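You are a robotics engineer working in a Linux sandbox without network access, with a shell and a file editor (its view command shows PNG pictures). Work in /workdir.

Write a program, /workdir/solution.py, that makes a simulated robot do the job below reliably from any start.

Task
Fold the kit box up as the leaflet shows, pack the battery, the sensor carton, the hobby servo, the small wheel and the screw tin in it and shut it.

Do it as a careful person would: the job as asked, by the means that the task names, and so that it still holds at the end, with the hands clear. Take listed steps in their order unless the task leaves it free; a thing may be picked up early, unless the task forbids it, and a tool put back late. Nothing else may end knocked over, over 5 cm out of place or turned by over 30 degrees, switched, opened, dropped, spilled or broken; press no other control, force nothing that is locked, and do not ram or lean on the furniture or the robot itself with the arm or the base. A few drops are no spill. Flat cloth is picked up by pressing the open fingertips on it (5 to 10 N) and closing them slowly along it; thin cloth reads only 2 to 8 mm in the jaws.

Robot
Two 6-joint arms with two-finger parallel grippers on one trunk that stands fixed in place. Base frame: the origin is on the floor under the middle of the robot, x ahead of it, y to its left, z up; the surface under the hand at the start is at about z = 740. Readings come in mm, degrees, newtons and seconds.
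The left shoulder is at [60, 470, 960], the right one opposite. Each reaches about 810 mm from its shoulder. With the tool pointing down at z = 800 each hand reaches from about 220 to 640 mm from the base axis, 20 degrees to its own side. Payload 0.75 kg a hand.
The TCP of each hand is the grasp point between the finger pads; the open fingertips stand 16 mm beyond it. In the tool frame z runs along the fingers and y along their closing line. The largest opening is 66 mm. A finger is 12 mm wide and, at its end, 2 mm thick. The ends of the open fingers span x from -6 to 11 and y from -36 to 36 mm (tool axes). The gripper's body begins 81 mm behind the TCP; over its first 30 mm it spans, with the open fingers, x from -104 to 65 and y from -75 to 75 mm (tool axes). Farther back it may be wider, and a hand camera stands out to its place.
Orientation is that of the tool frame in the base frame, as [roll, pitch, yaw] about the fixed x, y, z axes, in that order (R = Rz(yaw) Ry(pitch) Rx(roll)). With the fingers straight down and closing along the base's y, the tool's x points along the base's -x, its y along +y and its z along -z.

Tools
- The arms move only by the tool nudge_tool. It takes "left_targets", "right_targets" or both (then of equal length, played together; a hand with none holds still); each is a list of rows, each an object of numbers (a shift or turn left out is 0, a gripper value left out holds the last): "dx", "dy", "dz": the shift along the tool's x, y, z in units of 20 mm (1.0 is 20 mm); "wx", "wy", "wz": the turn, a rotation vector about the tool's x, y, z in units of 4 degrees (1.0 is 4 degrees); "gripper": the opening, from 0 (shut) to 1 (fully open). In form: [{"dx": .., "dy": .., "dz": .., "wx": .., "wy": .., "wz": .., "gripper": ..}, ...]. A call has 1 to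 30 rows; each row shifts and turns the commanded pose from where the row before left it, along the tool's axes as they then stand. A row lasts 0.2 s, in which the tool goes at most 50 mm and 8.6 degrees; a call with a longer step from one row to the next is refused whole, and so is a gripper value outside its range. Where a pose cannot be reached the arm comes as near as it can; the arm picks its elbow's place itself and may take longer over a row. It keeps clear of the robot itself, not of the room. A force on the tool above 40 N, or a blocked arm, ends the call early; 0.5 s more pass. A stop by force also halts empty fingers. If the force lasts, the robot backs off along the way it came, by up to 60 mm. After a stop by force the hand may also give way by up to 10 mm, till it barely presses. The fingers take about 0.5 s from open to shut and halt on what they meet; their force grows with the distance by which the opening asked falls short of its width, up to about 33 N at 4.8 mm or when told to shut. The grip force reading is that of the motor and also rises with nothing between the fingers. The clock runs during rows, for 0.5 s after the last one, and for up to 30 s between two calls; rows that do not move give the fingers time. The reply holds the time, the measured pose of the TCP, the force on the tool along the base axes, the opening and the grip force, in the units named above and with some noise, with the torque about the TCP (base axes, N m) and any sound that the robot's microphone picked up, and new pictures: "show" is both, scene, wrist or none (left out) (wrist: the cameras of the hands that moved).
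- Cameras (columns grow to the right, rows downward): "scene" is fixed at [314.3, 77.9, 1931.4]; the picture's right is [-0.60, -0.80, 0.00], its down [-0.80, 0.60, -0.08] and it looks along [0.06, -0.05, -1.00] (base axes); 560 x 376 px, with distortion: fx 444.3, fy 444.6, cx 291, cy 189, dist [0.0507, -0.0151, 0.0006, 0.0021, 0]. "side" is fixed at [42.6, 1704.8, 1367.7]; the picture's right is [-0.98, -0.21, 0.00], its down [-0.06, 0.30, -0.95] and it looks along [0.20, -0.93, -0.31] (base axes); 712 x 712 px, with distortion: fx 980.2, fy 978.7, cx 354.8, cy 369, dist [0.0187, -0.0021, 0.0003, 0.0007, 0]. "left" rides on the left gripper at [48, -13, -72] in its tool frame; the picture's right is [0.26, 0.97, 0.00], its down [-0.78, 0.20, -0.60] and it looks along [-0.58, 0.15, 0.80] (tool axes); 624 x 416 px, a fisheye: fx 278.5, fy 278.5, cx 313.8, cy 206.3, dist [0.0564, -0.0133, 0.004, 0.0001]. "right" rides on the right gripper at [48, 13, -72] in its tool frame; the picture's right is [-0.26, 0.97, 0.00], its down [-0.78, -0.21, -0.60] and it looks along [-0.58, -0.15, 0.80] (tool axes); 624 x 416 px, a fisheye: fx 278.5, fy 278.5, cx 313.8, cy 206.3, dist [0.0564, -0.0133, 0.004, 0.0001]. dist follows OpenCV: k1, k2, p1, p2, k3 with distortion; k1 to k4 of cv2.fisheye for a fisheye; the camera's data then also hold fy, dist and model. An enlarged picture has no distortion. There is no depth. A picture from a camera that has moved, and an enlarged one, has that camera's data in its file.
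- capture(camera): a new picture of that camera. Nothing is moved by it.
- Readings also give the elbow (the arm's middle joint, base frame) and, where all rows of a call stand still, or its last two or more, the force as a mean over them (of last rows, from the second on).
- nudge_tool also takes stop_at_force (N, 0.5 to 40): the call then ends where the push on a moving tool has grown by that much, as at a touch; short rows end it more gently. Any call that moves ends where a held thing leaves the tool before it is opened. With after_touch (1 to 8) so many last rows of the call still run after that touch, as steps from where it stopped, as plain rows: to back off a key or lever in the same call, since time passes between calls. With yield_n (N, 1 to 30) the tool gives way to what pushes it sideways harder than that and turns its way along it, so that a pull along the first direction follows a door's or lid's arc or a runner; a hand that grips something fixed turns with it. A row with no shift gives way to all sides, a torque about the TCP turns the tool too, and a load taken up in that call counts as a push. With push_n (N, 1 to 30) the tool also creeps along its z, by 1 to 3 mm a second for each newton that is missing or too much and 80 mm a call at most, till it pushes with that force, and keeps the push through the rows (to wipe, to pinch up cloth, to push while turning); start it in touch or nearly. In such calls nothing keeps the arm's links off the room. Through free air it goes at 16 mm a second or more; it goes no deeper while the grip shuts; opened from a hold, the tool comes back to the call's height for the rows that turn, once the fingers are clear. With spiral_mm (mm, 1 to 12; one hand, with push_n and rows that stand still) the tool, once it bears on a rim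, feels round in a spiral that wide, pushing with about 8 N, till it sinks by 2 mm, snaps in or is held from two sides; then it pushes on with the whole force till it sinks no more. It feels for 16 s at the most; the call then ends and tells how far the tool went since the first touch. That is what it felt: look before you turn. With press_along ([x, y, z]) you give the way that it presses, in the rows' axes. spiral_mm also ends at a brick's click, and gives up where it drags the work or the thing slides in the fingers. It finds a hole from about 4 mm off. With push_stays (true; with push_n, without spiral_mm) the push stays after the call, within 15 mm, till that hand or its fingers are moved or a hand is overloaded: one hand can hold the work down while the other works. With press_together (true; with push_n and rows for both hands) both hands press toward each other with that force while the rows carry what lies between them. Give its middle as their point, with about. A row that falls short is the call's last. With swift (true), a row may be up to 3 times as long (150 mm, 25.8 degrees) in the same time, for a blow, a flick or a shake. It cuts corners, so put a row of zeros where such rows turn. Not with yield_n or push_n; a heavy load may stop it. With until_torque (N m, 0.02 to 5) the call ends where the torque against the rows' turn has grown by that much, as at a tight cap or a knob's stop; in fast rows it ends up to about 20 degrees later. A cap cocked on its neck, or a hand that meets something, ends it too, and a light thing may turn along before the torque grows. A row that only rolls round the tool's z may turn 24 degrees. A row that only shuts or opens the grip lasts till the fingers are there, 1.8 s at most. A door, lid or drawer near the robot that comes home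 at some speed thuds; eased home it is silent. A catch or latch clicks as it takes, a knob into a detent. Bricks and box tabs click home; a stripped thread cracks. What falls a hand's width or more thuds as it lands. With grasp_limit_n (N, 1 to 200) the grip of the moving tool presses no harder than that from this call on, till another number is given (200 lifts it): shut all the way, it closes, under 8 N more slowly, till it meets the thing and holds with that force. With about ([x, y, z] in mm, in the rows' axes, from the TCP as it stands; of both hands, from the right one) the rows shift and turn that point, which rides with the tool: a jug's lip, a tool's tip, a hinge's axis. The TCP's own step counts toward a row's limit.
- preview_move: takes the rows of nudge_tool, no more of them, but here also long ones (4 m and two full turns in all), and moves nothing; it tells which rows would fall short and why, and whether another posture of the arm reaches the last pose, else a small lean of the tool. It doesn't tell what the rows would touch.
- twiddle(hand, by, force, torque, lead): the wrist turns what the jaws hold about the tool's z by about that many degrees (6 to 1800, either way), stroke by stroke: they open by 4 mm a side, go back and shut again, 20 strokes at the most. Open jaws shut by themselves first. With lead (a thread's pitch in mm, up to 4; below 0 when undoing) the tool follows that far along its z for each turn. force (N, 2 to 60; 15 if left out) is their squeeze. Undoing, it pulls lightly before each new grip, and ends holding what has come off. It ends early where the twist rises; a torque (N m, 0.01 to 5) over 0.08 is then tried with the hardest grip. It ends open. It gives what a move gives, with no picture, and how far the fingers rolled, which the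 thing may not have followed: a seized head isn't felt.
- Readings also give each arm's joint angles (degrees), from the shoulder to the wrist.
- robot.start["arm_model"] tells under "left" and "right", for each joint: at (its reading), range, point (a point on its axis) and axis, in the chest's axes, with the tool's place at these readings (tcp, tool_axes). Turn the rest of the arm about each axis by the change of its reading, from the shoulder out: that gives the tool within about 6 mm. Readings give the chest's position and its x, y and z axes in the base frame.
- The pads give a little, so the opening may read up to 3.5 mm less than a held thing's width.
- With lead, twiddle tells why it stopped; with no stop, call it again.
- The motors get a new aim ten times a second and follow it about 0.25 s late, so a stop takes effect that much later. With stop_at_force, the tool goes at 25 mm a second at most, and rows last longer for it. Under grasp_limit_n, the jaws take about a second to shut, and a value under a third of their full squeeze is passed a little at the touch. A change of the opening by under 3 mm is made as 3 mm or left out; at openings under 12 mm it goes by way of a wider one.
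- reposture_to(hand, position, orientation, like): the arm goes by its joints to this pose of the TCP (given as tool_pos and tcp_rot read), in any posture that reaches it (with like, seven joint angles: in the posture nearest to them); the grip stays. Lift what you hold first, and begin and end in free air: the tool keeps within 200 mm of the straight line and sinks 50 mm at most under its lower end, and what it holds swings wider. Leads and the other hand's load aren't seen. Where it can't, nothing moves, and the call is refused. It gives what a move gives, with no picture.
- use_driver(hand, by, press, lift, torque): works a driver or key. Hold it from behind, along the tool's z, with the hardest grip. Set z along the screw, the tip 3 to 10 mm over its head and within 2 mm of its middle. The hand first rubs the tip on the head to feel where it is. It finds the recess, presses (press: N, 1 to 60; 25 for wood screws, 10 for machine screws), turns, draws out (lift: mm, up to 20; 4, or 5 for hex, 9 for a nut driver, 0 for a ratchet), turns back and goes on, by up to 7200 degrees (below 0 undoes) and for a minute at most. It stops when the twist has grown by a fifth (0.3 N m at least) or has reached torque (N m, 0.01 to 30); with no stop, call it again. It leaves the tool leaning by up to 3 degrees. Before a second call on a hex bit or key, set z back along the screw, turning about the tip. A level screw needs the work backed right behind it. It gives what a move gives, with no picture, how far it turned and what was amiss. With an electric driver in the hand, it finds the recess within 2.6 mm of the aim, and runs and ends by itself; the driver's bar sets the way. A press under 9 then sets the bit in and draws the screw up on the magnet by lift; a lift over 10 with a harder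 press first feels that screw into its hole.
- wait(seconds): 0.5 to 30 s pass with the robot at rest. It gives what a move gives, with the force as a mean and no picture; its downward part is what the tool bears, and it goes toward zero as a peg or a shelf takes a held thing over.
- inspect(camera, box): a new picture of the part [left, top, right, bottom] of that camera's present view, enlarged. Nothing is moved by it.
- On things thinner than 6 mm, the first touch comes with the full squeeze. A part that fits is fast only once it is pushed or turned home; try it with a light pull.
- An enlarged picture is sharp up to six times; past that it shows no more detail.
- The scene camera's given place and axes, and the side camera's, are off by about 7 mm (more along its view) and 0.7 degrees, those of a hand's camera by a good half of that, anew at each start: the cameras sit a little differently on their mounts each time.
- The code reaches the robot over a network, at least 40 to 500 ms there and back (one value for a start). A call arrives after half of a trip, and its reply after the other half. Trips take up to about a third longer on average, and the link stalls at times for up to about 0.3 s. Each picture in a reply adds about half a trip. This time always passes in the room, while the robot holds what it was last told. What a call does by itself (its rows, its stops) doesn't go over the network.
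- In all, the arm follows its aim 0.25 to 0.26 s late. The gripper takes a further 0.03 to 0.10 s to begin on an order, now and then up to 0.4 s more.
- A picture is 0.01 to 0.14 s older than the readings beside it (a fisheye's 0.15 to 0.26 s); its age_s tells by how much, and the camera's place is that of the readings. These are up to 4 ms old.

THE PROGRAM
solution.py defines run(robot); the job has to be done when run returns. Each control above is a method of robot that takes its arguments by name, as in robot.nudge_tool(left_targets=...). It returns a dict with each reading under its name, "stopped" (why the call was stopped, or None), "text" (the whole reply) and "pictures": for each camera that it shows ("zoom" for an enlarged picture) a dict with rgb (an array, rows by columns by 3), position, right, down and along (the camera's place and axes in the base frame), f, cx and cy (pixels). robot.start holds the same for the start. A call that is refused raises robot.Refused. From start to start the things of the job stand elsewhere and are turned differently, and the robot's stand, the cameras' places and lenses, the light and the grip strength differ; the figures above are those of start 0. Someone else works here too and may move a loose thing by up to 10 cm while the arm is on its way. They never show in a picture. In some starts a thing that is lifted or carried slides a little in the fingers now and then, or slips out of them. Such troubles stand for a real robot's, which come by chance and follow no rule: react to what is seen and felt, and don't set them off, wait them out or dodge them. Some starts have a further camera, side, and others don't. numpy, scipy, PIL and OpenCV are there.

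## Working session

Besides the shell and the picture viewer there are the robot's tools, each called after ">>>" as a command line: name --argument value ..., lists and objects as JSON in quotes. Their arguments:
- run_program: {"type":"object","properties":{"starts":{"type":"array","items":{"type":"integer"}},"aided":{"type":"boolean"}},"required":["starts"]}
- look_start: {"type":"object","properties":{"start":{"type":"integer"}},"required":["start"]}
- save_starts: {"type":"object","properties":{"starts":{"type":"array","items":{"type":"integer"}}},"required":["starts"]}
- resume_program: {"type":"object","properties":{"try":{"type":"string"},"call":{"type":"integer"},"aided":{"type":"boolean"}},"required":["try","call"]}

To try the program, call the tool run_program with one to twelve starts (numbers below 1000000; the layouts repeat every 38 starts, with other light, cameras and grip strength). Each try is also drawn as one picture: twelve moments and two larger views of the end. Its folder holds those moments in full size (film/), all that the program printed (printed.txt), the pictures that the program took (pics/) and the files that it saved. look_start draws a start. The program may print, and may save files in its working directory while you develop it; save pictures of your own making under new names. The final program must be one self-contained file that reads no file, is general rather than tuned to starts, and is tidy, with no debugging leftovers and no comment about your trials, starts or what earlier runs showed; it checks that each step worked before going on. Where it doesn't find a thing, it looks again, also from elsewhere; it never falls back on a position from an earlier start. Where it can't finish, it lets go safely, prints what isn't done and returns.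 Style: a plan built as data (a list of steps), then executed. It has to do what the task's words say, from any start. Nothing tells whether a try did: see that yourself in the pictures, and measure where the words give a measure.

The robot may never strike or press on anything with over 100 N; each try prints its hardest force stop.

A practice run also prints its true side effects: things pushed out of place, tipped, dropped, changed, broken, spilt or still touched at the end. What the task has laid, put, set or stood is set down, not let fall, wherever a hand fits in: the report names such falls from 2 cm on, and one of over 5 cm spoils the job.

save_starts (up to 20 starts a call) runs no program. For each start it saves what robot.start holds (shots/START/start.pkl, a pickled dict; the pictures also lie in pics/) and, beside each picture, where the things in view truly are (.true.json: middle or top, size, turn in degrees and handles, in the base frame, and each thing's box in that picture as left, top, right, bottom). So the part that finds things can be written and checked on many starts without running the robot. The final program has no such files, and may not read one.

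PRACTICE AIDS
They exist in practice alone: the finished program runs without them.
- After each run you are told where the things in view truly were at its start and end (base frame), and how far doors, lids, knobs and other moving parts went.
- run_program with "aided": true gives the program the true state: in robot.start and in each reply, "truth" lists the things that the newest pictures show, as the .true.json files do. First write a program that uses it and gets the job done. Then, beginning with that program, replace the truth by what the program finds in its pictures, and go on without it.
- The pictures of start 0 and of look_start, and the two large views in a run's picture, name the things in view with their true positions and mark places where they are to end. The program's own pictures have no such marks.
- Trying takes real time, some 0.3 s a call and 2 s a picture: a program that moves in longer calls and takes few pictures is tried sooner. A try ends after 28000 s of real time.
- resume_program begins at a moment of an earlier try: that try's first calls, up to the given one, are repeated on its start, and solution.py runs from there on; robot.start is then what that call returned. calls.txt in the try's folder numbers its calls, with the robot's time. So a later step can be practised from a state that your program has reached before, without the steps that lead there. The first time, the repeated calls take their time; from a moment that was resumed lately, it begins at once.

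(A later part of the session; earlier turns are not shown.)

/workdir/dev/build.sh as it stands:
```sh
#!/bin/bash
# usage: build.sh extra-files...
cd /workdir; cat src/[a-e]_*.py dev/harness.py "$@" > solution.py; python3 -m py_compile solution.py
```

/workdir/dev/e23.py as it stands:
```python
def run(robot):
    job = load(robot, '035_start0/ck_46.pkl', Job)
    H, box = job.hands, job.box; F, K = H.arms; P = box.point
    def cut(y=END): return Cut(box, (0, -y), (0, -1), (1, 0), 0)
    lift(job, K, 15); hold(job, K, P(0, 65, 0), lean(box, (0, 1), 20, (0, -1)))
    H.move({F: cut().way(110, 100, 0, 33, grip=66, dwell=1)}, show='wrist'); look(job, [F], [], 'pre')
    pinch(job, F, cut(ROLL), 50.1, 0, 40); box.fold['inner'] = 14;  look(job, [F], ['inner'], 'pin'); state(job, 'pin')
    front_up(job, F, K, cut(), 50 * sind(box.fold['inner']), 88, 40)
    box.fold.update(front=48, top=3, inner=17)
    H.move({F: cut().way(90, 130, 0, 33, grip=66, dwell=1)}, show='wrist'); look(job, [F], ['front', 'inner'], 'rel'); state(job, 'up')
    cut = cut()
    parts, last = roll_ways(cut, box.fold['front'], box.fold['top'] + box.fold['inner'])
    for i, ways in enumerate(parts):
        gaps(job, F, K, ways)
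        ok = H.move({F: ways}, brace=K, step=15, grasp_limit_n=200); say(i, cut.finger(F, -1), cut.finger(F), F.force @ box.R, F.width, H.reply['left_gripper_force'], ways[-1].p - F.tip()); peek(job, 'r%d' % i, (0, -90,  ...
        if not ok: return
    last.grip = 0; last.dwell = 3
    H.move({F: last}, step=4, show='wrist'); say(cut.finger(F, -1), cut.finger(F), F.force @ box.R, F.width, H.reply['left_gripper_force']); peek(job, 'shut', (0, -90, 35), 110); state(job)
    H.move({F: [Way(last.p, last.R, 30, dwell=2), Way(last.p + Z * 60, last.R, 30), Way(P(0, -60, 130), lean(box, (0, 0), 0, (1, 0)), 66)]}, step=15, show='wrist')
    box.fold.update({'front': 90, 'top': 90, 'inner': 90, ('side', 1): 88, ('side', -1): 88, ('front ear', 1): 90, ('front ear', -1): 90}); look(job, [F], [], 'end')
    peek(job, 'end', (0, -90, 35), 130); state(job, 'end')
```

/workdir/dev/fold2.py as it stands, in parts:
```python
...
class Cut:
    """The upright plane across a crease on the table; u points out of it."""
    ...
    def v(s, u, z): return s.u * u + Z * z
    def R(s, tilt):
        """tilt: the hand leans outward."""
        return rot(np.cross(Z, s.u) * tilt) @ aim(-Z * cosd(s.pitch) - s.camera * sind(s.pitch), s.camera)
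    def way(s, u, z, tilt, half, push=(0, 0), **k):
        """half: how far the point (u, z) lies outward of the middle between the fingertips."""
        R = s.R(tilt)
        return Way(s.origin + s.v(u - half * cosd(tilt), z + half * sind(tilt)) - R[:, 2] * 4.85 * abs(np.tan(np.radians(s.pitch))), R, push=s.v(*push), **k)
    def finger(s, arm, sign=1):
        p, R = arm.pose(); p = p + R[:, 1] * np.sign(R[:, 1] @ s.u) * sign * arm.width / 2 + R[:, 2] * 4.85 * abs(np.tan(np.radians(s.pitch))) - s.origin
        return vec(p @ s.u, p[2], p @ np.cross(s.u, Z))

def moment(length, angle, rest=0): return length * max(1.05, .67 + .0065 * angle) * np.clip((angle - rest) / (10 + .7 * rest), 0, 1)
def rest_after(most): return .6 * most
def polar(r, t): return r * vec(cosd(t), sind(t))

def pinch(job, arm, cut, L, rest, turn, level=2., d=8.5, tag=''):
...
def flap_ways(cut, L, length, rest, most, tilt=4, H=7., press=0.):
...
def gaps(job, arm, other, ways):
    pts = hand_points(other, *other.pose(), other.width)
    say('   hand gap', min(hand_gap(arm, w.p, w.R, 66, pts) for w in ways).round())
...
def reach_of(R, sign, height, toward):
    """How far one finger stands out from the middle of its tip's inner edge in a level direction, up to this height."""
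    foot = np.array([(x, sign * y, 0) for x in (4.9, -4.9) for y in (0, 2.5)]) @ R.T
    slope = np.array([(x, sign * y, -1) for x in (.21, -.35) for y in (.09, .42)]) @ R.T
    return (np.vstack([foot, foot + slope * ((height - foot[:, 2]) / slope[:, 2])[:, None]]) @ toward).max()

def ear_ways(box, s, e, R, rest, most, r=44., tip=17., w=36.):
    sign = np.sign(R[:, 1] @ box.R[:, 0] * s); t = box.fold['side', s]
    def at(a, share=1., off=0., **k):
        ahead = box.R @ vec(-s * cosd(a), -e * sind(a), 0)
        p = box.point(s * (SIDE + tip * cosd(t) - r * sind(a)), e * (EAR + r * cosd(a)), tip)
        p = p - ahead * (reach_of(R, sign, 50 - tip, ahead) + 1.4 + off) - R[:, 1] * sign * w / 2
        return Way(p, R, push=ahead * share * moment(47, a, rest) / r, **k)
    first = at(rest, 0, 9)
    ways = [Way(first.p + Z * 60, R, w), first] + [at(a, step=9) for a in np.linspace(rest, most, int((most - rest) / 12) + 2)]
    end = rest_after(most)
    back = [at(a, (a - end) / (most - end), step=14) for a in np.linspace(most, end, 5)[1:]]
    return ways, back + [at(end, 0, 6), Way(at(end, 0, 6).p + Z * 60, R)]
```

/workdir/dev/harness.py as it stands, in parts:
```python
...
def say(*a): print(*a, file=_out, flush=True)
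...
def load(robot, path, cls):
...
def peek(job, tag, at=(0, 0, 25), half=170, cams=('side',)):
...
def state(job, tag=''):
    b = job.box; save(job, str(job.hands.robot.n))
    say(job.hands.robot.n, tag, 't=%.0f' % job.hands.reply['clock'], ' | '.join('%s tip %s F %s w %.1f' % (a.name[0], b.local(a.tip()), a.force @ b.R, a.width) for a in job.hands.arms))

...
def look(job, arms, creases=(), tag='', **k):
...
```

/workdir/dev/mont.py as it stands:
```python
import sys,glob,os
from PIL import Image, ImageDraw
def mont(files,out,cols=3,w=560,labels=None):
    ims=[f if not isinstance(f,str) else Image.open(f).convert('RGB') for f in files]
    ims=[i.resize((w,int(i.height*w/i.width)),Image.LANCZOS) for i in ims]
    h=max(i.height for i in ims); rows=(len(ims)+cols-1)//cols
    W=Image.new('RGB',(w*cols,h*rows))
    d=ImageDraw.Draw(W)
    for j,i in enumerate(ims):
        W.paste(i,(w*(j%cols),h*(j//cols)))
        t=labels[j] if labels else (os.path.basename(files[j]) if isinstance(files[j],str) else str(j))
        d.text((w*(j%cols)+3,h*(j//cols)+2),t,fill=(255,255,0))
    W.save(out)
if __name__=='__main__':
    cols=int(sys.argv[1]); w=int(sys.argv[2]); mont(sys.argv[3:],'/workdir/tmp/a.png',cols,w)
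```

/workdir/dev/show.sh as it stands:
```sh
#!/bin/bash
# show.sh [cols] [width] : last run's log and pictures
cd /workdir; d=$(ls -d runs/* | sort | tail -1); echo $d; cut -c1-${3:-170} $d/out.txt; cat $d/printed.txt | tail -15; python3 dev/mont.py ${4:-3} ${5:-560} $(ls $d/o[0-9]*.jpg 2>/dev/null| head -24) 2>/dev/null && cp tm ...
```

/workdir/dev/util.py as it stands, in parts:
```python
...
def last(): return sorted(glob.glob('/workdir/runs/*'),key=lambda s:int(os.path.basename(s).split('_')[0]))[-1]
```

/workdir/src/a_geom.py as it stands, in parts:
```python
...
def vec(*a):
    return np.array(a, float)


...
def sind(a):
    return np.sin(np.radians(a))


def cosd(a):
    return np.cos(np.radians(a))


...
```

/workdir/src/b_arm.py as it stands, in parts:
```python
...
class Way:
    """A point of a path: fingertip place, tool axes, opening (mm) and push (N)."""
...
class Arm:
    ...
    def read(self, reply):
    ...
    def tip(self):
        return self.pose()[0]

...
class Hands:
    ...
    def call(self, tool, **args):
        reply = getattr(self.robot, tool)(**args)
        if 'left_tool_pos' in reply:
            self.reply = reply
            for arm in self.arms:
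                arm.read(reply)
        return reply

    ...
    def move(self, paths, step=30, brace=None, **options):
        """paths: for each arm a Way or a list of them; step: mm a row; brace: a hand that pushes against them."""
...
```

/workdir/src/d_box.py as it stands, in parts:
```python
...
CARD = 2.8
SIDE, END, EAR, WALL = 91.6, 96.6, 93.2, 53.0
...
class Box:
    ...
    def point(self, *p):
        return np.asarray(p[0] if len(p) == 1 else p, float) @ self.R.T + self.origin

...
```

>>> resume_program --try "035_start0" --call 46 --aided true

```text
start 0: the program ran to its end; ended at 158 s after 20 calls; force stops 1, the hardest at 41 N; side effects: kit box is still touched; kit box front is still touched; kit box inner is still touched; picture: runs/036_start0/film.png
truly, at the start (base frame, mm): kit box middle [410.0, 48.0, 741.0], turned 179.0 degrees; battery middle [540.0, 304.0, 749.0], turned 128.0 degrees; kit box inside top [410.0, 46.0, 743.0], turned 179.0 degrees; sensor carton middle [483.0, 406.0, 750.0], turned -41.0 degrees; hobby servo middle [301.0, 436.0, 750.0], turned 20.0 degrees; small wheel middle [341.0, -412.0, 750.0], turned 125.0 degrees; screw tin middle [435.0, -381.0, 750.0], turned 57.0 degrees; kit box right back ear middle [289.0, -72.0, 741.0], turned to 0.0 degrees (shut 90.0, open 0.0); kit box back wall middle [407.0, -76.0, 741.0], turned to -0.0 degrees (shut 90.0, open 0.0); kit box right lid wing middle [296.0, -194.0, 741.0], turned to 0.0 degrees (shut 90.0, open 0.0); kit box lid middle [404.0, -194.0, 741.0], turned to 0.0 degrees (shut 90.0, open 0.0); kit box right side middle [292.0, 51.0, 741.0], turned to 0.0 degrees (shut 90.0, open 0.0); kit box wall top middle [414.0, 201.0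, 741.0], turned to -0.0 degrees (shut 90.0, open 0.0); kit box front wall middle [413.0, 171.0, 741.0], turned to -0.0 degrees (shut 90.0, open 0.0); kit box inner wall middle [415.0, 230.0, 741.0], turned to -0.0 degrees (shut 90.0, open 0.0); kit box right front ear middle [295.0, 173.0, 741.0], turned to -0.0 degrees (shut 90.0, open 0.0)
truly, at the end (base frame, mm): kit box middle [408.0, 49.0, 741.0], turned -180.0 degrees; battery middle [540.0, 304.0, 749.0], turned 128.0 degrees; kit box inside top [408.0, 47.0, 743.0], turned -180.0 degrees; sensor carton middle [483.0, 406.0, 750.0], turned -41.0 degrees; hobby servo middle [301.0, 436.0, 750.0], turned 20.0 degrees; small wheel middle [341.0, -412.0, 750.0], turned 125.0 degrees; screw tin middle [435.0, -381.0, 750.0], turned 57.0 degrees; kit box wall top middle [407.0, 141.0, 798.0], turned to 15.1 degrees (shut 90.0, open 0.0); kit box inner wall middle [407.0, 114.0, 805.0], turned to 62.2 degrees (shut 90.0, open 0.0); kit box front wall middle [407.0, 144.0, 768.0], turned to 94.2 degrees (shut 90.0, open 0.0); kit box back wall middle [408.0, -74.0, 741.0], turned to 0.1 degrees (shut 90.0, open 0.0); kit box left front ear middle [478.0, 134.0, 774.0], turned to 107.0 degrees (shut 90.0, open 0.0); kit box right front ear middle [336.0, 133.0, 774.0], turned to 107.0 degrees (shut 90.0, open 0.0); kit box right back ear middle [310.0, -74.0, 767.0], turned to -1.5 degrees (shut 90.0, open 0.0); kit box left back ear middle [507.0, -73.0, 767.0], turned to -0.8 degrees (shut 90.0, open 0.0); kit box right side middle [309.0, 48.0, 767.0], turned to 75.8 degrees (shut 90.0, open 0.0)
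truly, parts that move: kit box right back ear turns from 90 (shut) to 0 (open) degrees: 0 at the start, -15.2 to 0.1 on the way, -1.5 at the end; kit box back wall turns from 90 (shut) to 0 (open) degrees: -0 at the start, -0 to 0.2 on the way, 0.1 at the end; kit box right lid wing turns from 90 (shut) to 0 (open) degrees: 0 at the start, 0 to 0 on the way, 0 at the end; kit box lid turns from 90 (shut) to 0 (open) degrees: 0 at the start, -0.1 to 0 on the way, -0.1 at the end; kit box right side turns from 90 (shut) to 0 (open) degrees: 0 at the start, 0 to 142 on the way, 75.8 at the end; kit box wall top turns from 90 (shut) to 0 (open) degrees: -0 at the start, -0 to 16.4 on the way, 15.1 at the end; kit box front wall turns from 90 (shut) to 0 (open) degrees: -0 at the start, -0.2 to 94.4 on the way, 94.2 at the end; kit box inner wall turns from 90 (shut) to 0 (open) degrees: -0 at the start, -0 to 62.2 on the way, 62.2 at the end
```

```bash
cd /workdir; dev/show.sh 4 400 230 3 540
```

```text
runs/036_start0
49 look pre [406.2  45.8 180.1] moved [1.2 1.  0.1]  all 60/63 0.1s | Lback_ear=-1 Lfront_ear=68 Lside=78 Rback_ear=-2 Rside=79 box [406.0, 49.0, 741.0] -179.0
  land [57.2  0.6 -0.8] [-8.4  3.  -0.6] [-1.2  2.  26.8]
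  shut [48.1  0.9 -0.9] [-8.6  3.  -0.6] [-1.1  1.4 22.8] 56.7 13.2
  turn [33.1 38.2 -0.4] [-7.3  4.3 -0. ] [-1.2  1.1 19.4] 52.7 12.8
54 look pin [405.8  44.3 180.1] moved [-0.4 -1.5  0. ] inner=15(38/38) all 54/58 0.1s | inner_wall=14 Lback_ear=-1 Lfront_ear=68 Rback_ear=-2 Rfront_ear=71 Rside=79 wall_top=1 box [406.0, 50.0, 741.0] -179.0
54 pin t=135 l tip [  -1.9 -181.2   45.2] F [-3.2  1.1 -1.7] w 64.8 | r tip [ 2.8 68.4  3.3] F [ 2.3  2.3 26.6] w 0.0
  up [53.2 80.7 -1.7] [-2.2  4.5  0. ]
56 up side front_wall=42 inner_wall=29 Lback_ear=-1 Lfront_ear=70 Rback_ear=-2 Rfront_ear=73 Rside=77 wall_top=9 box [406.0, 50.0, 741.0] -179.0
   hand gap 50.0
  over [-25.4  92.8  -0.9] [ 1.9 -2.3  2.1] [ 1.2  3.6 -2.6]
58 over side front_wall=91 inner_wall=28 Lback_ear=-1 Lfront_ear=94 Rback_ear=-2 Rfront_ear=93 Rside=75 wall_top=9 box [406.0, 50.0, 741.0] -179.0
60 look rel [406.7  47.1 180. ] moved [ 0.9  2.8 -0.1] front=44(5/5) inner=15(33/38) all 59/80 0.1s | front_wall=43 inner_wall=16 Lback_ear=-1 Lfront_ear=69 Lside=72 Rback_ear=-2 Rside=75 wall_top=2 box [406.0, 50.0, 741.0] -179.0
60 up t=149 l tip [   0.5 -150.9  131. ] F [ 1.6 -2.9  0.1] w 64.8 | r tip [ 3.6 71.2  3.4] F [ 0.2 -0.5 25.8] w 0.0
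   hand gap 112.0
0 [-29.4  83.   -1.2] [29.8 56.6 -1.2] [ 2.  -4.1  3.6] 64.8 0.6 [ 1.2  3.3 -1. ]
62 r0 side front_wall=93 inner_wall=33 Lback_ear=-1 Lfront_ear=99 Rback_ear=-2 Rfront_ear=101 Rside=74 wall_top=12 box [406.0, 50.0, 741.0] -179.0
62  t=154 l tip [  1.2 -96.8  69.8] F [ 2.  -4.1  3.6] w 64.8 | r tip [ 3.6 71.2  3.5] F [-1.2  0.6 23.3] w 0.0
   hand gap 104.0
1 [-38.8  69.4  -0.8] [15.7 44.5  0.2] [ 12.2 -13.   24. ] 59.9 0.4 [ 0.3  0.1 -8.5]
64 r1 side front_wall=94 inner_wall=55 Lback_ear=-1 Lfront_ear=106 Rback_ear=-2 Rfront_ear=106 Rside=75 wall_top=16 box [406.0, 50.0, 741.0] -179.0
64  t=156 l tip [  0.3 -85.1  56.9] F [ 12.2 -13.   24. ] w 59.9 | r tip [ 3.2 71.6  3.3] F [-1.9 -1.8 22.4] w 0.0
   hand gap 82.0
65 !! {'stopped': 'stopped in row 6 (left hand): the force on the tool passed its limit at 41 N (the readings are from after the stop); the commanded pose is now the measured one', 'stopped in row 6 (left hand)': 'the force on the
2 [-39.7  66.3   0.4] [-6.3 52.4  1.6] [ 1.3 -1.7  5.6] 36.2 1.7 [ -1.    7.7 -31.8]
66 r2 side front_wall=94 inner_wall=62 Lback_ear=-1 Lfront_ear=107 Rback_ear=-2 Rfront_ear=107 Rside=76 wall_top=15 box [408.0, 49.0, 741.0] -180.0
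66  t=158 l tip [ -1.  -73.6  59.4] F [ 1.3 -1.7  5.6] w 36.2 | r tip [ 2.7 71.9  4.3] F [1.6 3.2 5.4] w 0.0
```

View /workdir/tmp/a.png

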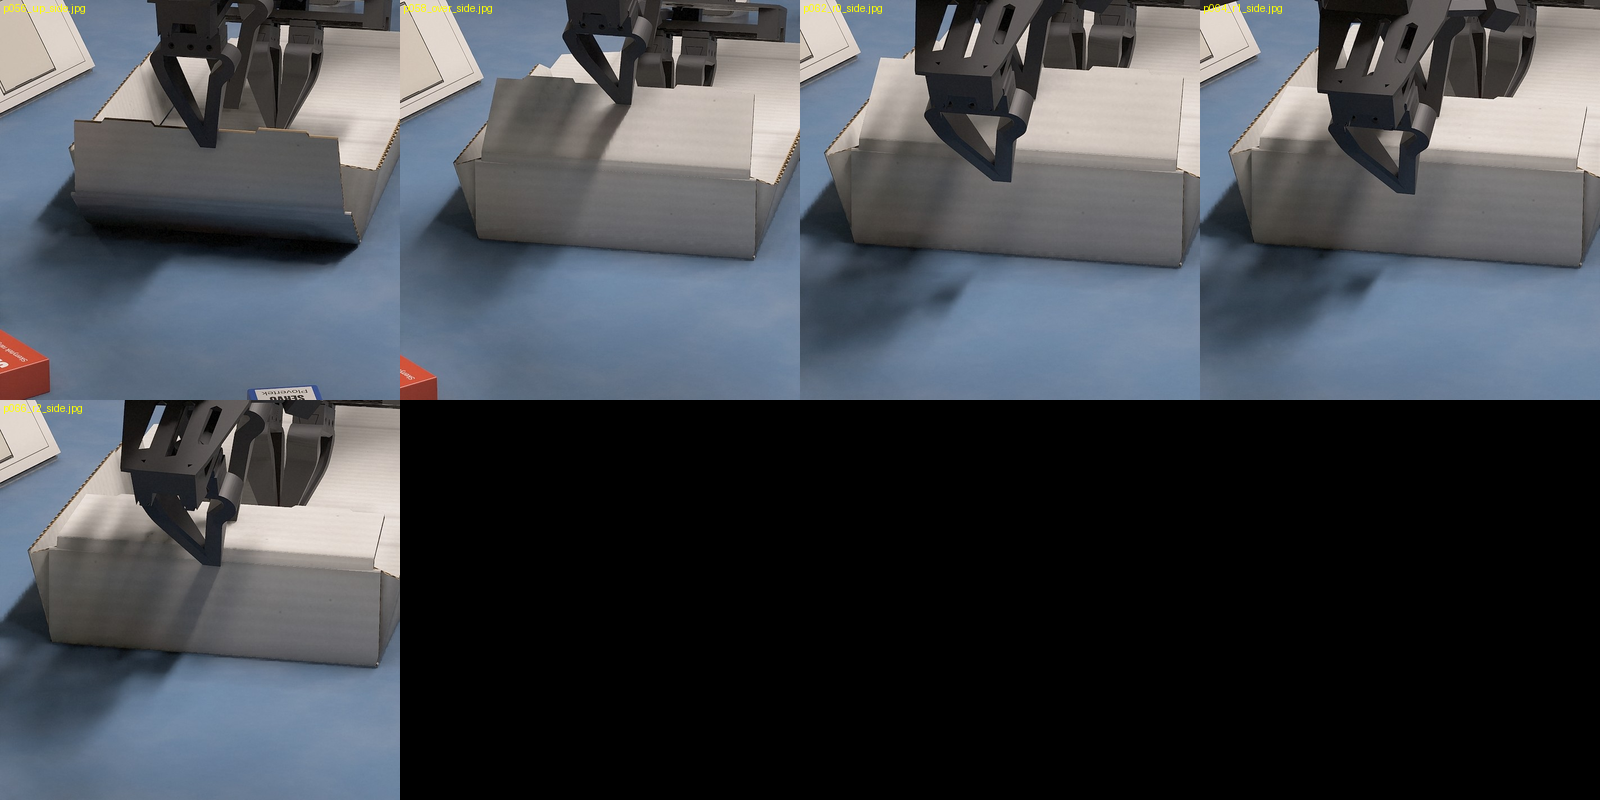

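```bash
cd /workdir
cat > dev/e24.py <<'EOF'
def run(robot):
    job = load(robot, '035_start0/ck_21.pkl', Job)
    H, box = job.hands, job.box; F, K = H.arms; P = box.point; s = 1
    name = ('side', s)
    cut = Cut(box, (s * SIDE, -60), (s, 0), (0, -1), 15 if s > 0 else 20)
    for most, press in ((148, 10), (154, 13), (160, 16)):
        ways, back = flap_ways(cut, 51.7, 186, 15, most, press=press)
        ways[-1].step = 1
        H.move({F: ways[-1]}, brace=K); peek(job, 'most', (s * 70, 0, 20), 130); say(cut.finger(F), F.force)
        H.call('wait', seconds=4); peek(job, 'held', (s * 70, 0, 20), 130); say(cut.finger(F), F.force)
    H.move({F: back}, brace=K); peek(job, 'rel'); state(job)
EOF
dev/build.sh dev/job0.py dev/fold2.py dev/fold3.py dev/e24.py
```

```text
(no output)
```

>>> resume_program --try "035_start0" --call 21 --aided true

```text
start 0: the program ran to its end; ended at 79 s after 14 calls; force stops 0; side effects: kit box is still touched; picture: runs/037_start0/film.png
truly, at the start (base frame, mm): kit box middle [410.0, 48.0, 741.0], turned 179.0 degrees; battery middle [540.0, 304.0, 749.0], turned 128.0 degrees; kit box inside top [410.0, 46.0, 743.0], turned 179.0 degrees; sensor carton middle [483.0, 406.0, 750.0], turned -41.0 degrees; hobby servo middle [301.0, 436.0, 750.0], turned 20.0 degrees; small wheel middle [341.0, -412.0, 750.0], turned 125.0 degrees; screw tin middle [435.0, -381.0, 750.0], turned 57.0 degrees; kit box right back ear middle [289.0, -72.0, 741.0], turned to 0.0 degrees (shut 90.0, open 0.0); kit box back wall middle [407.0, -76.0, 741.0], turned to -0.0 degrees (shut 90.0, open 0.0); kit box right lid wing middle [296.0, -194.0, 741.0], turned to 0.0 degrees (shut 90.0, open 0.0); kit box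 lid middle [404.0, -194.0, 741.0], turned to 0.0 degrees (shut 90.0, open 0.0); kit box right side middle [292.0, 51.0, 741.0], turned to 0.0 degrees (shut 90.0, open 0.0); kit box wall top middle [414.0, 201.0, 741.0], turned to -0.0 degrees (shut 90.0, open 0.0); kit box front wall middle [413.0, 171.0, 741.0], turned to -0.0 degrees (shut 90.0, open 0.0); kit box inner wall middle [415.0, 230.0, 741.0], turned to -0.0 degrees (shut 90.0, open 0.0); kit box right front ear middle [295.0, 173.0, 741.0], turned to -0.0 degrees (shut 90.0, open 0.0)
truly, at the end (base frame, mm): kit box middle [411.0, 48.0, 741.0], turned 178.0 degrees; battery middle [540.0, 304.0, 749.0], turned 128.0 degrees; kit box inside top [410.0, 46.0, 743.0], turned 178.0 degrees; sensor carton middle [483.0, 406.0, 750.0], turned -41.0 degrees; hobby servo middle [301.0, 436.0, 750.0], turned 20.0 degrees; small wheel middle [341.0, -412.0, 750.0], turned 125.0 degrees; screw tin middle [435.0, -381.0, 750.0], turned 57.0 degrees; kit box back wall middle [407.0, -76.0, 741.0], turned to 0.1 degrees (shut 90.0, open 0.0); kit box right front ear middle [305.0, 165.0, 770.0], turned to -44.1 degrees (shut 90.0, open 0.0); kit box right side middle [322.0, 50.0, 768.0], turned to 96.1 degrees (shut 90.0, open 0.0); kit box right back ear middle [299.0, -64.0, 770.0], turned to -44.1 degrees (shut 90.0, open 0.0); kit box front wall middle [414.0, 171.0, 742.0], turned to 0.0 degrees (shut 90.0, open 0.0); kit box left side middle [529.0, 44.0, 742.0], turned to 0.1 degrees (shut 90.0, open 0.0); kit box left back ear middle [525.0, -78.0, 742.0], turned to 0.1 degrees (shut 90.0, open 0.0); kit box wall top middle [415.0, 201.0, 742.0], turned to -0.0 degrees (shut 90.0, open 0.0); kit box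 inner wall middle [415.0, 230.0, 742.0], turned to -0.0 degrees (shut 90.0, open 0.0)
truly, parts that move: kit box right back ear turns from 90 (shut) to 0 (open) degrees: 0 at the start, -78.4 to 0.1 on the way, -44.1 at the end; kit box back wall turns from 90 (shut) to 0 (open) degrees: -0 at the start, -0 to 0.1 on the way, 0.1 at the end; kit box right lid wing turns from 90 (shut) to 0 (open) degrees: 0 at the start, 0 to 0 on the way, 0 at the end; kit box lid turns from 90 (shut) to 0 (open) degrees: 0 at the start, -0.1 to 0 on the way, -0.1 at the end; kit box right side turns from 90 (shut) to 0 (open) degrees: 0 at the start, 0 to 160.9 on the way, 96.1 at the end; kit box wall top turns from 90 (shut) to 0 (open) degrees: -0 at the start, -0 to -0 on the way, -0 at the end; kit box front wall turns from 90 (shut) to 0 (open) degrees: -0 at the start, -0 to -0 on the way, 0 at the end; kit box inner wall turns from 90 (shut) to 0 (open) degrees: -0 at the start, -0 to -0 on the way, -0 at the end
```

```bash
cd /workdir; dev/show.sh 4 330 230 3 540
```

```text
runs/037_start0
23 most side Rback_ear=-26 Rfront_ear=-26 Rside=146 box [410.0, 48.0, 741.0] 179.0
[-30.1  20.4   1.9] [-6.   2.2 16.8]
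25 held side Rback_ear=-34 Rfront_ear=-34 Rside=148 box [410.0, 48.0, 741.0] 179.0
[-31.   19.5   2.1] [-5.7  2.  15.6]
27 most side Rback_ear=-66 Rfront_ear=-66 Rside=158 box [411.0, 48.0, 741.0] 178.0
[-33.5  15.2   2. ] [-2.1  1.5 16.9]
29 held side Rback_ear=-73 Rfront_ear=-73 Rside=159 box [410.0, 48.0, 741.0] 178.0
[-33.8  13.8   2.1] [-2.9 -0.7 14.4]
31 most side Rback_ear=-77 Rfront_ear=-77 Rside=161 box [410.0, 48.0, 741.0] 178.0
[-34.2  13.1   2.4] [-4.5  1.6 22.3]
33 held side Rback_ear=-78 Rfront_ear=-78 Rside=161 box [411.0, 48.0, 741.0] 178.0
[-34.3  12.9   2.4] [-5.3  3.  23. ]
35 rel side Rback_ear=-44 Rfront_ear=-44 Rside=96 box [411.0, 48.0, 741.0] 178.0
35  t=78 l tip [ 68.3 -60.6  79.9] F [-0.8 -0.6 -1.7] w 65.9 | r tip [ 1.6 47.5  3.4] F [ 0.  -0.6 24.6] w 0.0
```

View /workdir/tmp/a.png

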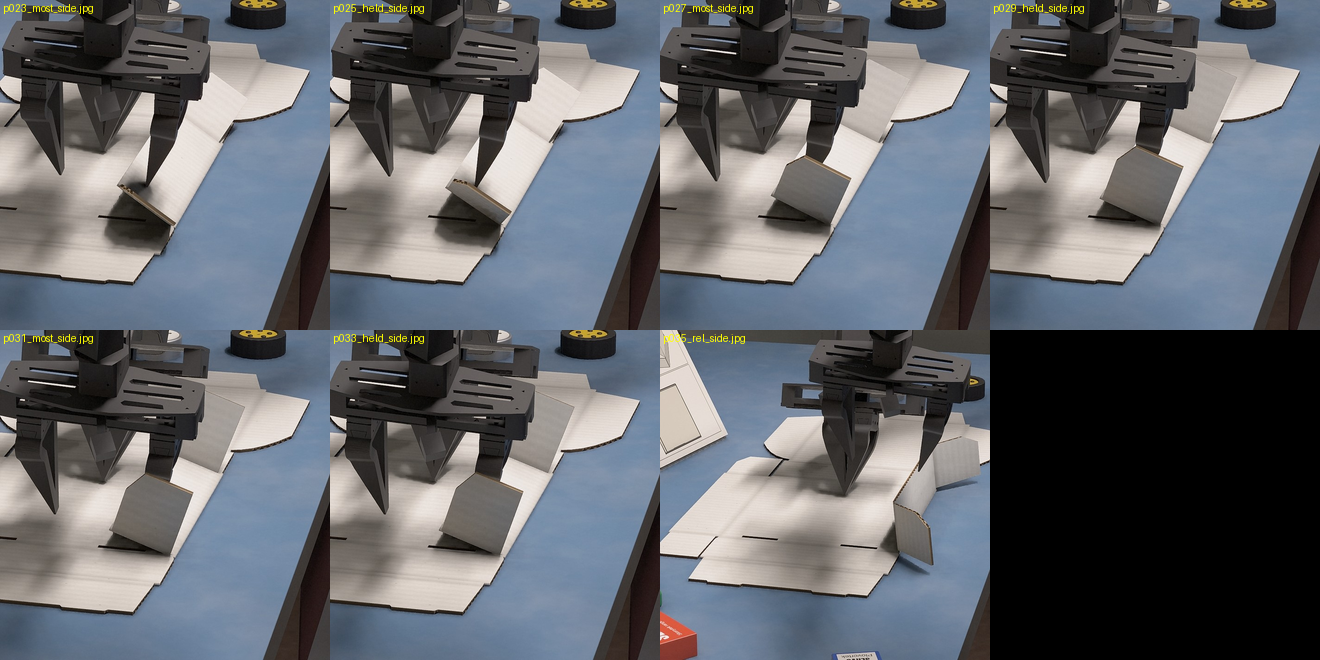

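```bash
cd /workdir
cat >> dev/fold2.py <<'EOF'
def bent(cut, arm):
    u, z, _ = cut.finger(arm); u += 1.5
    return np.degrees(np.arctan2(z - CARD / 2, u) + np.arcsin(CARD / 2 / np.hypot(u, z - CARD / 2)))
def set_crease(job, arm, brace, cut, last, most, seconds=5):
    H = job.hands
    for k in range(4):
        short = most - bent(cut, arm); say('   bent', round(most - short, 1), cut.finger(arm), arm.force)
        if short < 1.5: break
        last.p = last.p + cut.v(*polar(min(short, 8) * .66, most + 90)); last.step, last.dwell = 2, 3
        H.move({arm: last}, brace=brace)
    H.call('wait', seconds=seconds); say('   bent', round(bent(cut, arm), 1), cut.finger(arm), arm.force)
EOF
cat > dev/e22.py <<'EOF'
def run(robot):
    job = load(robot, '035_start0/ck_11.pkl', Job)
    H, box = job.hands, job.box; F, K = H.arms; P = box.point
    sides = [('side', 1), ('side', -1)]
    for s in (1, -1):
        name = ('side', s)
        def cut(): return Cut(box, (s * SIDE, -50), (s, 0), (0, -1), 12 if s > 0 else 15)
        H.move({F: cut().way(50, 70, 0, 33, dwell=1)}, show='wrist'); look(job, [F], [('side', 1)] if s < 0 else [], 'pre')
        for _ in range(3):
            pinch(job, F, cut(), 51.7, box.fold[name], 32); box.fold[name] += 11; look(job, [F], [name], 'p1')
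            if box.fold[name] > 16: break
        ways, back = flap_ways(cut(), 51.7, 186, box.fold[name], 150, H=6, press=8); gaps(job, F, K, ways + back)
        H.move({F: ways}, brace=K); set_crease(job, F, K, cut(), ways[-1], 153); peek(job, 'most'); state(job, 'most')
        H.move({F: back}, brace=K); box.fold.update({name: 91, ('front ear', s): -28, ('back ear', s): -28})
        H.move({F: Way(P(0, -110, 120), cut().R(0), dwell=1)}, show='wrist'); look(job, [F], [name, ('front ear', s), ('back ear', s)], 'rel')
    state(job, 'sides')
    for s in (-1, 1):
        name = ('front ear', s); R = Cut(box, (s * SIDE, -60), (s, 0), (0, -1), 20).R(6)
        ways, back = ear_ways(box, s, -1, R, -45, 146, tip=14); gaps(job, F, K, ways + back)
        H.move({F: ways}, step=20, brace=K); H.call('wait', seconds=4); state(job, 'ear'); say(F.goal[0] - F.tip()); peek(job, 'ear', (s * 60, -90, 30), 110)
        H.move({F: back}, step=20, brace=K); box.fold[name] = 85
        H.move({F: Way(P(0, -150, 130), R, 66, dwell=1)}, show='wrist'); look(job, [F], sides + [name], 'rel')
    peek(job, 'end'); state(job, 'end')
EOF
dev/build.sh dev/job0.py dev/fold2.py dev/fold3.py dev/e22.py
```

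```text
(no output)
```

>>> resume_program --try "035_start0" --call 11 --aided true

```text
start 0: the program ran to its end; ended at 146 s after 49 calls; force stops 1, the hardest at 46 N; side effects: kit box is still touched; picture: runs/038_start0/film.png
truly, at the start (base frame, mm): kit box middle [410.0, 48.0, 741.0], turned 179.0 degrees; battery middle [540.0, 304.0, 749.0], turned 128.0 degrees; kit box inside top [410.0, 46.0, 743.0], turned 179.0 degrees; sensor carton middle [483.0, 406.0, 750.0], turned -41.0 degrees; hobby servo middle [301.0, 436.0, 750.0], turned 20.0 degrees; small wheel middle [341.0, -412.0, 750.0], turned 125.0 degrees; screw tin middle [435.0, -381.0, 750.0], turned 57.0 degrees; kit box right back ear middle [289.0, -72.0, 741.0], turned to 0.0 degrees (shut 90.0, open 0.0); kit box back wall middle [407.0, -76.0, 741.0], turned to -0.0 degrees (shut 90.0, open 0.0); kit box right lid wing middle [296.0, -194.0, 741.0], turned to 0.0 degrees (shut 90.0, open 0.0); kit box lid middle [404.0, -194.0, 741.0], turned to 0.0 degrees (shut 90.0, open 0.0); kit box right side middle [292.0, 51.0, 741.0], turned to 0.0 degrees (shut 90.0, open 0.0); kit box wall top middle [414.0, 201.0, 741.0], turned to -0.0 degrees (shut 90.0, open 0.0); kit box front wall middle [413.0, 171.0, 741.0], turned to -0.0 degrees (shut 90.0, open 0.0); kit box inner wall middle [415.0, 230.0, 741.0], turned to -0.0 degrees (shut 90.0, open 0.0); kit box right front ear middle [295.0, 173.0, 741.0], turned to -0.0 degrees (shut 90.0, open 0.0)
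truly, at the end (base frame, mm): kit box middle [435.0, 43.0, 741.0], turned 172.0 degrees; battery middle [540.0, 304.0, 749.0], turned 128.0 degrees; kit box inside top [434.0, 41.0, 743.0], turned 172.0 degrees; sensor carton middle [483.0, 406.0, 750.0], turned -41.0 degrees; hobby servo middle [301.0, 436.0, 750.0], turned 20.0 degrees; small wheel middle [341.0, -412.0, 750.0], turned 125.0 degrees; screw tin middle [435.0, -381.0, 750.0], turned 57.0 degrees; kit box back wall middle [417.0, -79.0, 742.0], turned to 0.0 degrees (shut 90.0, open 0.0); kit box right side middle [345.0, 56.0, 768.0], turned to 93.0 degrees (shut 90.0, open 0.0); kit box right back ear middle [311.0, -57.0, 769.0], turned to -37.1 degrees (shut 90.0, open 0.0); kit box left side middle [527.0, 29.0, 768.0], turned to 85.2 degrees (shut 90.0, open 0.0); kit box right front ear middle [348.0, 175.0, 769.0], turned to -29.2 degrees (shut 90.0, open 0.0); kit box left back ear middle [530.0, -87.0, 766.0], turned to -42.8 degrees (shut 90.0, open 0.0); kit box wall top middle [457.0, 194.0, 742.0], turned to -0.0 degrees (shut 90.0, open 0.0); kit box front wall middle [452.0, 165.0, 742.0], turned to 0.1 degrees (shut 90.0, open 0.0); kit box inner wall middle [461.0, 223.0, 742.0], turned to -0.0 degrees (shut 90.0, open 0.0)
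truly, parts that move: kit box right back ear turns from 90 (shut) to 0 (open) degrees: 0 at the start, -69.1 to 0.1 on the way, -37.1 at the end; kit box back wall turns from 90 (shut) to 0 (open) degrees: -0 at the start, -0 to 0.3 on the way, 0 at the end; kit box right lid wing turns from 90 (shut) to 0 (open) degrees: 0 at the start, 0 to 0 on the way, 0 at the end; kit box lid turns from 90 (shut) to 0 (open) degrees: 0 at the start, -0.3 to 0 on the way, -0.3 at the end; kit box right side turns from 90 (shut) to 0 (open) degrees: 0 at the start, 0 to 158.1 on the way, 93 at the end; kit box wall top turns from 90 (shut) to 0 (open) degrees: -0 at the start, -0 to -0 on the way, -0 at the end; kit box front wall turns from 90 (shut) to 0 (open) degrees: -0 at the start, -0 to 0.2 on the way, 0.1 at the end; kit box inner wall turns from 90 (shut) to 0 (open) degrees: -0 at the start, -0 to -0 on the way, -0 at the end
```

```bash
cd /workdir; dev/show.sh 5 330 230 3 540
```

```text
runs/038_start0
12 look pre [409.2  41.8 177.9] moved [-0.7 -0.8 -0.1]  all 172/178 0.1s |  box [410.0, 48.0, 741.0] 179.0
  land [57.7  1.2  1.5] [-8.2  3.6  1.6] [ 1.5  1.  29.6]
  shut [51.   0.5  2.3] [-7.9  2.7  1.9] [-1.6  2.7 23.7] 58.9 11.3
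  turn [41.2 30.4  3.1] [-2.1  2.9  2.5] [-3.4  4.3 19.9] 51.3 7.7
17 look p1 [409.3  41.8 177.9] moved [ 0.  -0.  -0.1] Rside=14(38/39) all 191/198 0.1s | Rside=14 box [410.0, 48.0, 741.0] 179.0
  land [58.1  0.4  1.6] [-7.7  2.6  1.6] [ 0.9  0.3 27.1]
  shut [48.6  0.5  2.3] [-7.3  2.8  1.8] [-2.   3.1 23.6] 55.9 13.4
  turn [38.8 29.4  3.5] [-3.3  2.9  2.5] [-2.8  4.4 19.9] 49.7 7.4
22 look p1 [409.2  41.5 177.7] moved [-0.1 -0.3 -0.1] Rside=22(38/39) all 183/195 0.1s | Rside=22 box [411.0, 48.0, 741.0] 179.0
   hand gap 24.0
   bent 149.4 [-33.   21.7   2.1] [-4.6  4.4 19.7]
   bent 156.8 [-35.3  17.4   2. ] [-3.9  1.8 16.8]
   bent 159.2 [-35.9  16.    2.1] [-2.   0.2 11.2]
27 most side Rback_ear=-69 Rfront_ear=-69 Rside=158 box [411.0, 48.0, 741.0] 179.0
27 most t=68 l tip [ 22.9 -52.8  19.1] F [ 2.  -0.1 11.2] w 65.9 | r tip [ 2.2 46.7  3.4] F [-3.3 -0.4 25.8] w 0.0
29 look rel [410.3  42.9 178. ] moved [1.2 1.4 0.3] Rside=92(7/18) Rfront_ear=-38(7/18) Rback_ear=-28(1/8) all 152/183 0.2s | Rback_ear=-37 Rfront_ear=-37 Rside=93 box [411.0, 48.0, 741.0] 179.0
30 look pre [411.   44.3 178.1] moved [0.7 1.4 0. ] Rside=92(0/0) all 132/133 0.1s | Rback_ear=-37 Rside=93 box [411.0, 48.0, 741.0] 179.0
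  land [56.  -2.1  0.8] [-9.5  0.9  0.9] [-6.9  3.6 21.8]
  shut [51.6  1.1  0.3] [-9.2  2.9  0.7] [ 7.7 -6.  13.9] 60.8 11.6
  turn [33.3 29.4 -1.1] [-7.2  4.7 -0.7] [ 6.4 -6.1  9.1] 47.5 0.1
35 look p1 [410.3  42.4 178.5] moved [-0.7 -2.   0.4] Lside=10(38/39) all 157/161 0.1s | Lside=9 Rback_ear=-37 Rside=93 box [409.0, 48.0, 741.0] 179.0
  land [57.1 -0.1  0.2] [-8.7  2.6  0.9] [ 1.7 -0.9 23.2]
  shut [50.   0.9 -0.1] [-8.6  3.1  0.7] [ 8.4 -6.3 14.1] 58.6 12.6
  turn [37.7 32.1 -2.2] [-5.9  5.1 -1.6] [ 8.9 -6.7  9.5] 51.3 4.7
40 look p1 [407.5  47.3 179.6] moved [-2.8  4.9  1.1] Lside=19(38/38) all 143/150 0.1s | Lside=18 Rback_ear=-37 Rside=93 box [407.0, 49.0, 741.0] -180.0
   hand gap 26.0
   bent 140.8 [-29.8  26.3   3.8] [ 6.8 -3.8  9.5]
   bent 149.8 [-33.2  21.5   3.6] [ 4.2 -0.8 20. ]
   bent 159.1 [-36.3  16.2   3.7] [ 7.2 -3.6 14.9]
   bent 159.8 [-36.5  15.8   3.6] [ 7.5 -3.5 16.4]
46 most side Lback_ear=-77 Lfront_ear=-77 Lside=160 Rback_ear=-37 Rside=93 box [406.0, 50.0, 741.0] -179.0
46 most t=112 l tip [-22.3 -47.5  19. ] F [-7.5  3.4 16.4] w 65.9 | r tip [ 4.1 50.8  3.7] F [ 0.7 -2.1 24.5] w 0.0
48 look rel [405.1  45.6 179.9] moved [-2.4 -1.7  0.3] Lside=95(33/35) Lfront_ear=-43(15/16) Lback_ear=-31(2/26) all 145/203 0.1s | Lback_ear=-43 Lfront_ear=-43 Lside=95 Rback_ear=-37 Rside=93 box [406.0, 50.0, 741.0] -179.0
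48 sides t=117 l tip [  -3.7 -111.3  120.8] F [-3.2  2.4 -0.1] w 65.9 | r tip [ 2.2 49.   3.8] F [-1.1 -0.8 24.2] w 0.0
   hand gap 38.0
51 ear t=129 l tip [-32.4 -69.9  17.3] F [ 2.8 -2.7  0.9] w 35.4 | r tip [ 2.2 49.2  3.8] F [-0.4 -0.8 23.8] w 0.0
[-1.8 -1.5 -1.4]
52 ear side Lback_ear=-43 Lfront_ear=140 Lside=87 Rback_ear=-37 Rside=93 box [406.0, 50.0, 741.0] -180.0
54 look rel [404.8  45.1 179.8] moved [-0.3 -0.5 -0.1] Rside=90(2/22) Lside=85(30/40) Lfront_ear=88(7/27) all 150/272 0.2s | Lback_ear=-43 Lfront_ear=80 Lside=85 Rback_ear=-37 Rside=93 box [406.0, 50.0, 741.0] -180.0
   hand gap 45.0
55 !! {'stopped': 'stopped in row 12 (left hand): the force on the tool passed its limit at 46 N (the readings are from after the stop); the commanded pose is now the measured one', 'stopped in row 12 (left hand)': 'the force on t
56 ear t=141 l tip [ 111.4 -104.2   55.5] F [-0.1 -1.1  1.9] w 36.2 | r tip [ 1.8 48.5  4.4] F [0.5 0.9 2.8] w 0.0
[ 79.6 -36.1 -39.7]
57 ear side Lback_ear=-43 Lside=85 Rback_ear=-37 Rfront_ear=-32 Rside=102 box [407.0, 50.0, 741.0] -179.0
59 look rel [417.2  39.4 174.5] moved [12.5 -5.7 -5.3] Rside=115(2/33) Lside=58(17/33) Rfront_ear=81(2/7) all 74/206 0.1s | Lback_ear=-43 Lside=85 Rback_ear=-37 Rfront_ear=-29 Rside=93 box [435.0, 43.0, 741.0] 172.0
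60 end side Lback_ear=-43 Lside=85 Rback_ear=-37 Rfront_ear=-29 Rside=93 box [435.0, 43.0, 741.0] 172.0
60 end t=146 l tip [  29.9 -151.8  128.5] F [-0.9 -0.3 -1.4] w 65.9 | r tip [ 8.7 44.5  4.8] F [-0.   0.1  0.5] w 0.0
```

View /workdir/tmp/a.png

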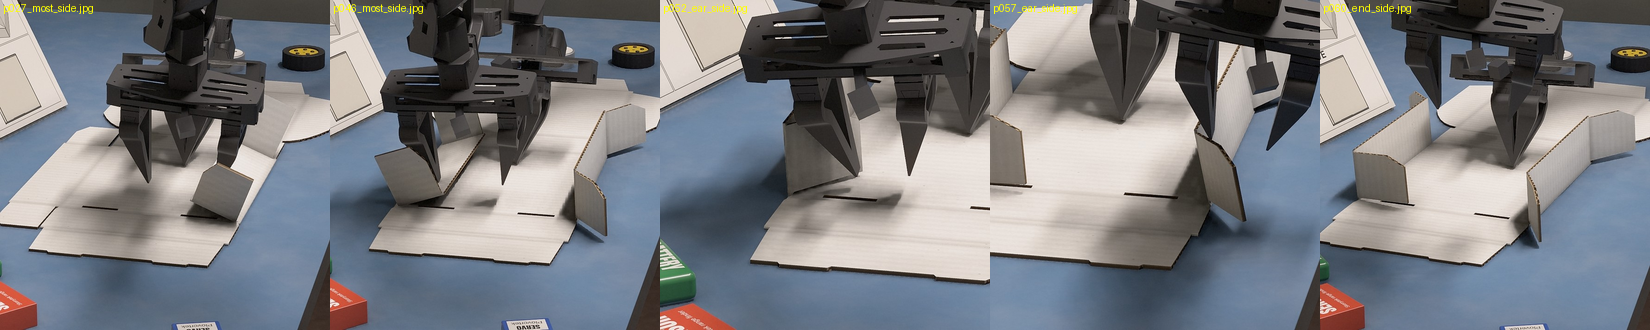

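```bash
cd /workdir
python3 - <<'EOF'
s=open('/workdir/dev/fold2.py').read()
a=s.index('def ear_ways'); b=s.index('def bent')
s=s[:a]+'''def ear_ways(box, s, e, R, most, r=44., tip=14.):
    sign = np.sign(R[:, 1] @ box.R[:, 0] * s)
    def finger(p, w, **k): return Way(p - R[:, 1] * sign * w / 2, R, w, **k)
    def at(a, share=1., off=0., **k):
        ahead = box.R @ vec(-s * cosd(a), -e * sind(a), 0)
        p = box.point(s * (SIDE - r * sind(a)), e * (EAR + r * cosd(a)), tip) - ahead * (reach_of(R, sign, 50 - tip, ahead) + 1.4 + off)
        return finger(p, np.interp(a, (10, 70), (66, 30)) if share == 1 else 30, push=ahead * share * moment(47, a + 45) / r, **k)
    first = box.point(s * (SIDE + 54), e * (EAR + 30), tip)
    ways = [finger(first + Z * 65, 66), finger(first, 66), finger(box.point(s * (SIDE + 25), e * (EAR + 34), tip), 66, step=10)]
    ways += [at(a, step=9) for a in np.linspace(0, most, int(most / 12) + 2)]
    end = rest_after(most) - 5
    back = [at(a, .9 * (a - end) / (most - end), step=14) for a in np.linspace(most, end, 5)[1:]]
    return ways, back + [at(end, 0, 8), Way(at(end, 0, 8).p + Z * 60, R)]
'''+s[b:]
open('/workdir/dev/fold2.py','w').write(s)
s=open('/workdir/dev/e23.py').read()
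s=s.replace("""    job = load(robot, '035_start0/ck_46.pkl', Job)
    H, box = job.hands, job.box; F, K = H.arms; P = box.point
""","""    job = load(robot, '038_start0/ck_48.pkl', Job)
    H, box = job.hands, job.box; F, K = H.arms; P = box.point; sides = [('side', 1), ('side', -1)]
    box.fold['back ear', 1] = box.fold['back ear', -1] = -40
    for s in (-1, 1):
        name = ('front ear', s); R = Cut(box, (s * SIDE, -60), (s, 0), (0, -1), 20).R(6)
        ways, back = ear_ways(box, s, -1, R, 148); gaps(job, F, K, ways + back)
        H.move({F: ways}, step=20, brace=K); H.call('wait', seconds=4); state(job, 'ear'); say(F.goal[0] - F.tip()); peek(job, 'ear', (s * 60, -90, 30), 110)
        H.move({F: back}, step=20, brace=K); box.fold.update({name: 82, ('side', s): 87})
    H.move({F: Way(P(0, -150, 130), R, 66, dwell=1)}, show='wrist'); look(job, [F], sides + [('front ear', 1), ('front ear', -1)], 'rel'); state(job, 'ears')
""")
open('/workdir/dev/e25.py','w').write(s)
EOF
dev/build.sh dev/job0.py dev/fold2.py dev/fold3.py dev/e25.py
```

```text
(no output)
```

>>> resume_program --try "038_start0" --call 48 --aided true

```text
start 0: the program ran to its end; ended at 196 s after 36 calls; force stops 0; side effects: kit box is still touched; picture: runs/039_start0/film.png
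truly, at the start (base frame, mm): kit box middle [410.0, 48.0, 741.0], turned 179.0 degrees; battery middle [540.0, 304.0, 749.0], turned 128.0 degrees; kit box inside top [410.0, 46.0, 743.0], turned 179.0 degrees; sensor carton middle [483.0, 406.0, 750.0], turned -41.0 degrees; hobby servo middle [301.0, 436.0, 750.0], turned 20.0 degrees; small wheel middle [341.0, -412.0, 750.0], turned 125.0 degrees; screw tin middle [435.0, -381.0, 750.0], turned 57.0 degrees; kit box right back ear middle [289.0, -72.0, 741.0], turned to 0.0 degrees (shut 90.0, open 0.0); kit box back wall middle [407.0, -76.0, 741.0], turned to -0.0 degrees (shut 90.0, open 0.0); kit box right lid wing middle [296.0, -194.0, 741.0], turned to 0.0 degrees (shut 90.0, open 0.0); kit box lid middle [404.0, -194.0, 741.0], turned to 0.0 degrees (shut 90.0, open 0.0); kit box right side middle [292.0, 51.0, 741.0], turned to 0.0 degrees (shut 90.0, open 0.0); kit box wall top middle [414.0, 201.0, 741.0], turned to -0.0 degrees (shut 90.0, open 0.0); kit box front wall middle [413.0, 171.0, 741.0], turned to -0.0 degrees (shut 90.0, open 0.0); kit box inner wall middle [415.0, 230.0, 741.0], turned to -0.0 degrees (shut 90.0, open 0.0); kit box right front ear middle [295.0, 173.0, 741.0], turned to -0.0 degrees (shut 90.0, open 0.0)
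truly, at the end (base frame, mm): kit box middle [407.0, 50.0, 741.0], turned -179.0 degrees; battery middle [540.0, 304.0, 749.0], turned 128.0 degrees; kit box inside top [407.0, 48.0, 743.0], turned -179.0 degrees; sensor carton middle [483.0, 406.0, 750.0], turned -41.0 degrees; hobby servo middle [301.0, 436.0, 750.0], turned 20.0 degrees; small wheel middle [341.0, -412.0, 750.0], turned 125.0 degrees; screw tin middle [435.0, -381.0, 750.0], turned 57.0 degrees; kit box back wall middle [408.0, -74.0, 742.0], turned to 0.3 degrees (shut 90.0, open 0.0); kit box inner wall middle [406.0, 158.0, 804.0], turned to 60.4 degrees (shut 90.0, open 0.0); kit box right back ear middle [298.0, -68.0, 767.0], turned to -37.1 degrees (shut 90.0, open 0.0); kit box right side middle [314.0, 49.0, 768.0], turned to 88.2 degrees (shut 90.0, open 0.0); kit box left back ear middle [520.0, -64.0, 767.0], turned to -42.5 degrees (shut 90.0, open 0.0); kit box wall top middle [405.0, 180.0, 786.0], turned to 35.9 degrees (shut 90.0, open 0.0); kit box left side middle [499.0, 51.0, 768.0], turned to 88.2 degrees (shut 90.0, open 0.0); kit box front wall middle [405.0, 163.0, 762.0], turned to 50.8 degrees (shut 90.0, open 0.0); kit box left front ear middle [469.0, 146.0, 769.0], turned to 85.9 degrees (shut 90.0, open 0.0)
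truly, parts that move: kit box right back ear turns from 90 (shut) to 0 (open) degrees: 0 at the start, -69.1 to 0.1 on the way, -37.1 at the end; kit box back wall turns from 90 (shut) to 0 (open) degrees: -0 at the start, -0 to 0.3 on the way, 0.3 at the end; kit box right lid wing turns from 90 (shut) to 0 (open) degrees: 0 at the start, 0 to 0 on the way, 0 at the end; kit box lid turns from 90 (shut) to 0 (open) degrees: 0 at the start, -0.3 to 0 on the way, -0.3 at the end; kit box right side turns from 90 (shut) to 0 (open) degrees: 0 at the start, 0 to 158.1 on the way, 88.2 at the end; kit box wall top turns from 90 (shut) to 0 (open) degrees: -0 at the start, -0 to 66.6 on the way, 35.9 at the end; kit box front wall turns from 90 (shut) to 0 (open) degrees: -0 at the start, -0.2 to 90.5 on the way, 50.8 at the end; kit box inner wall turns from 90 (shut) to 0 (open) degrees: -0 at the start, -0 to 113.3 on the way, 60.4 at the end
```

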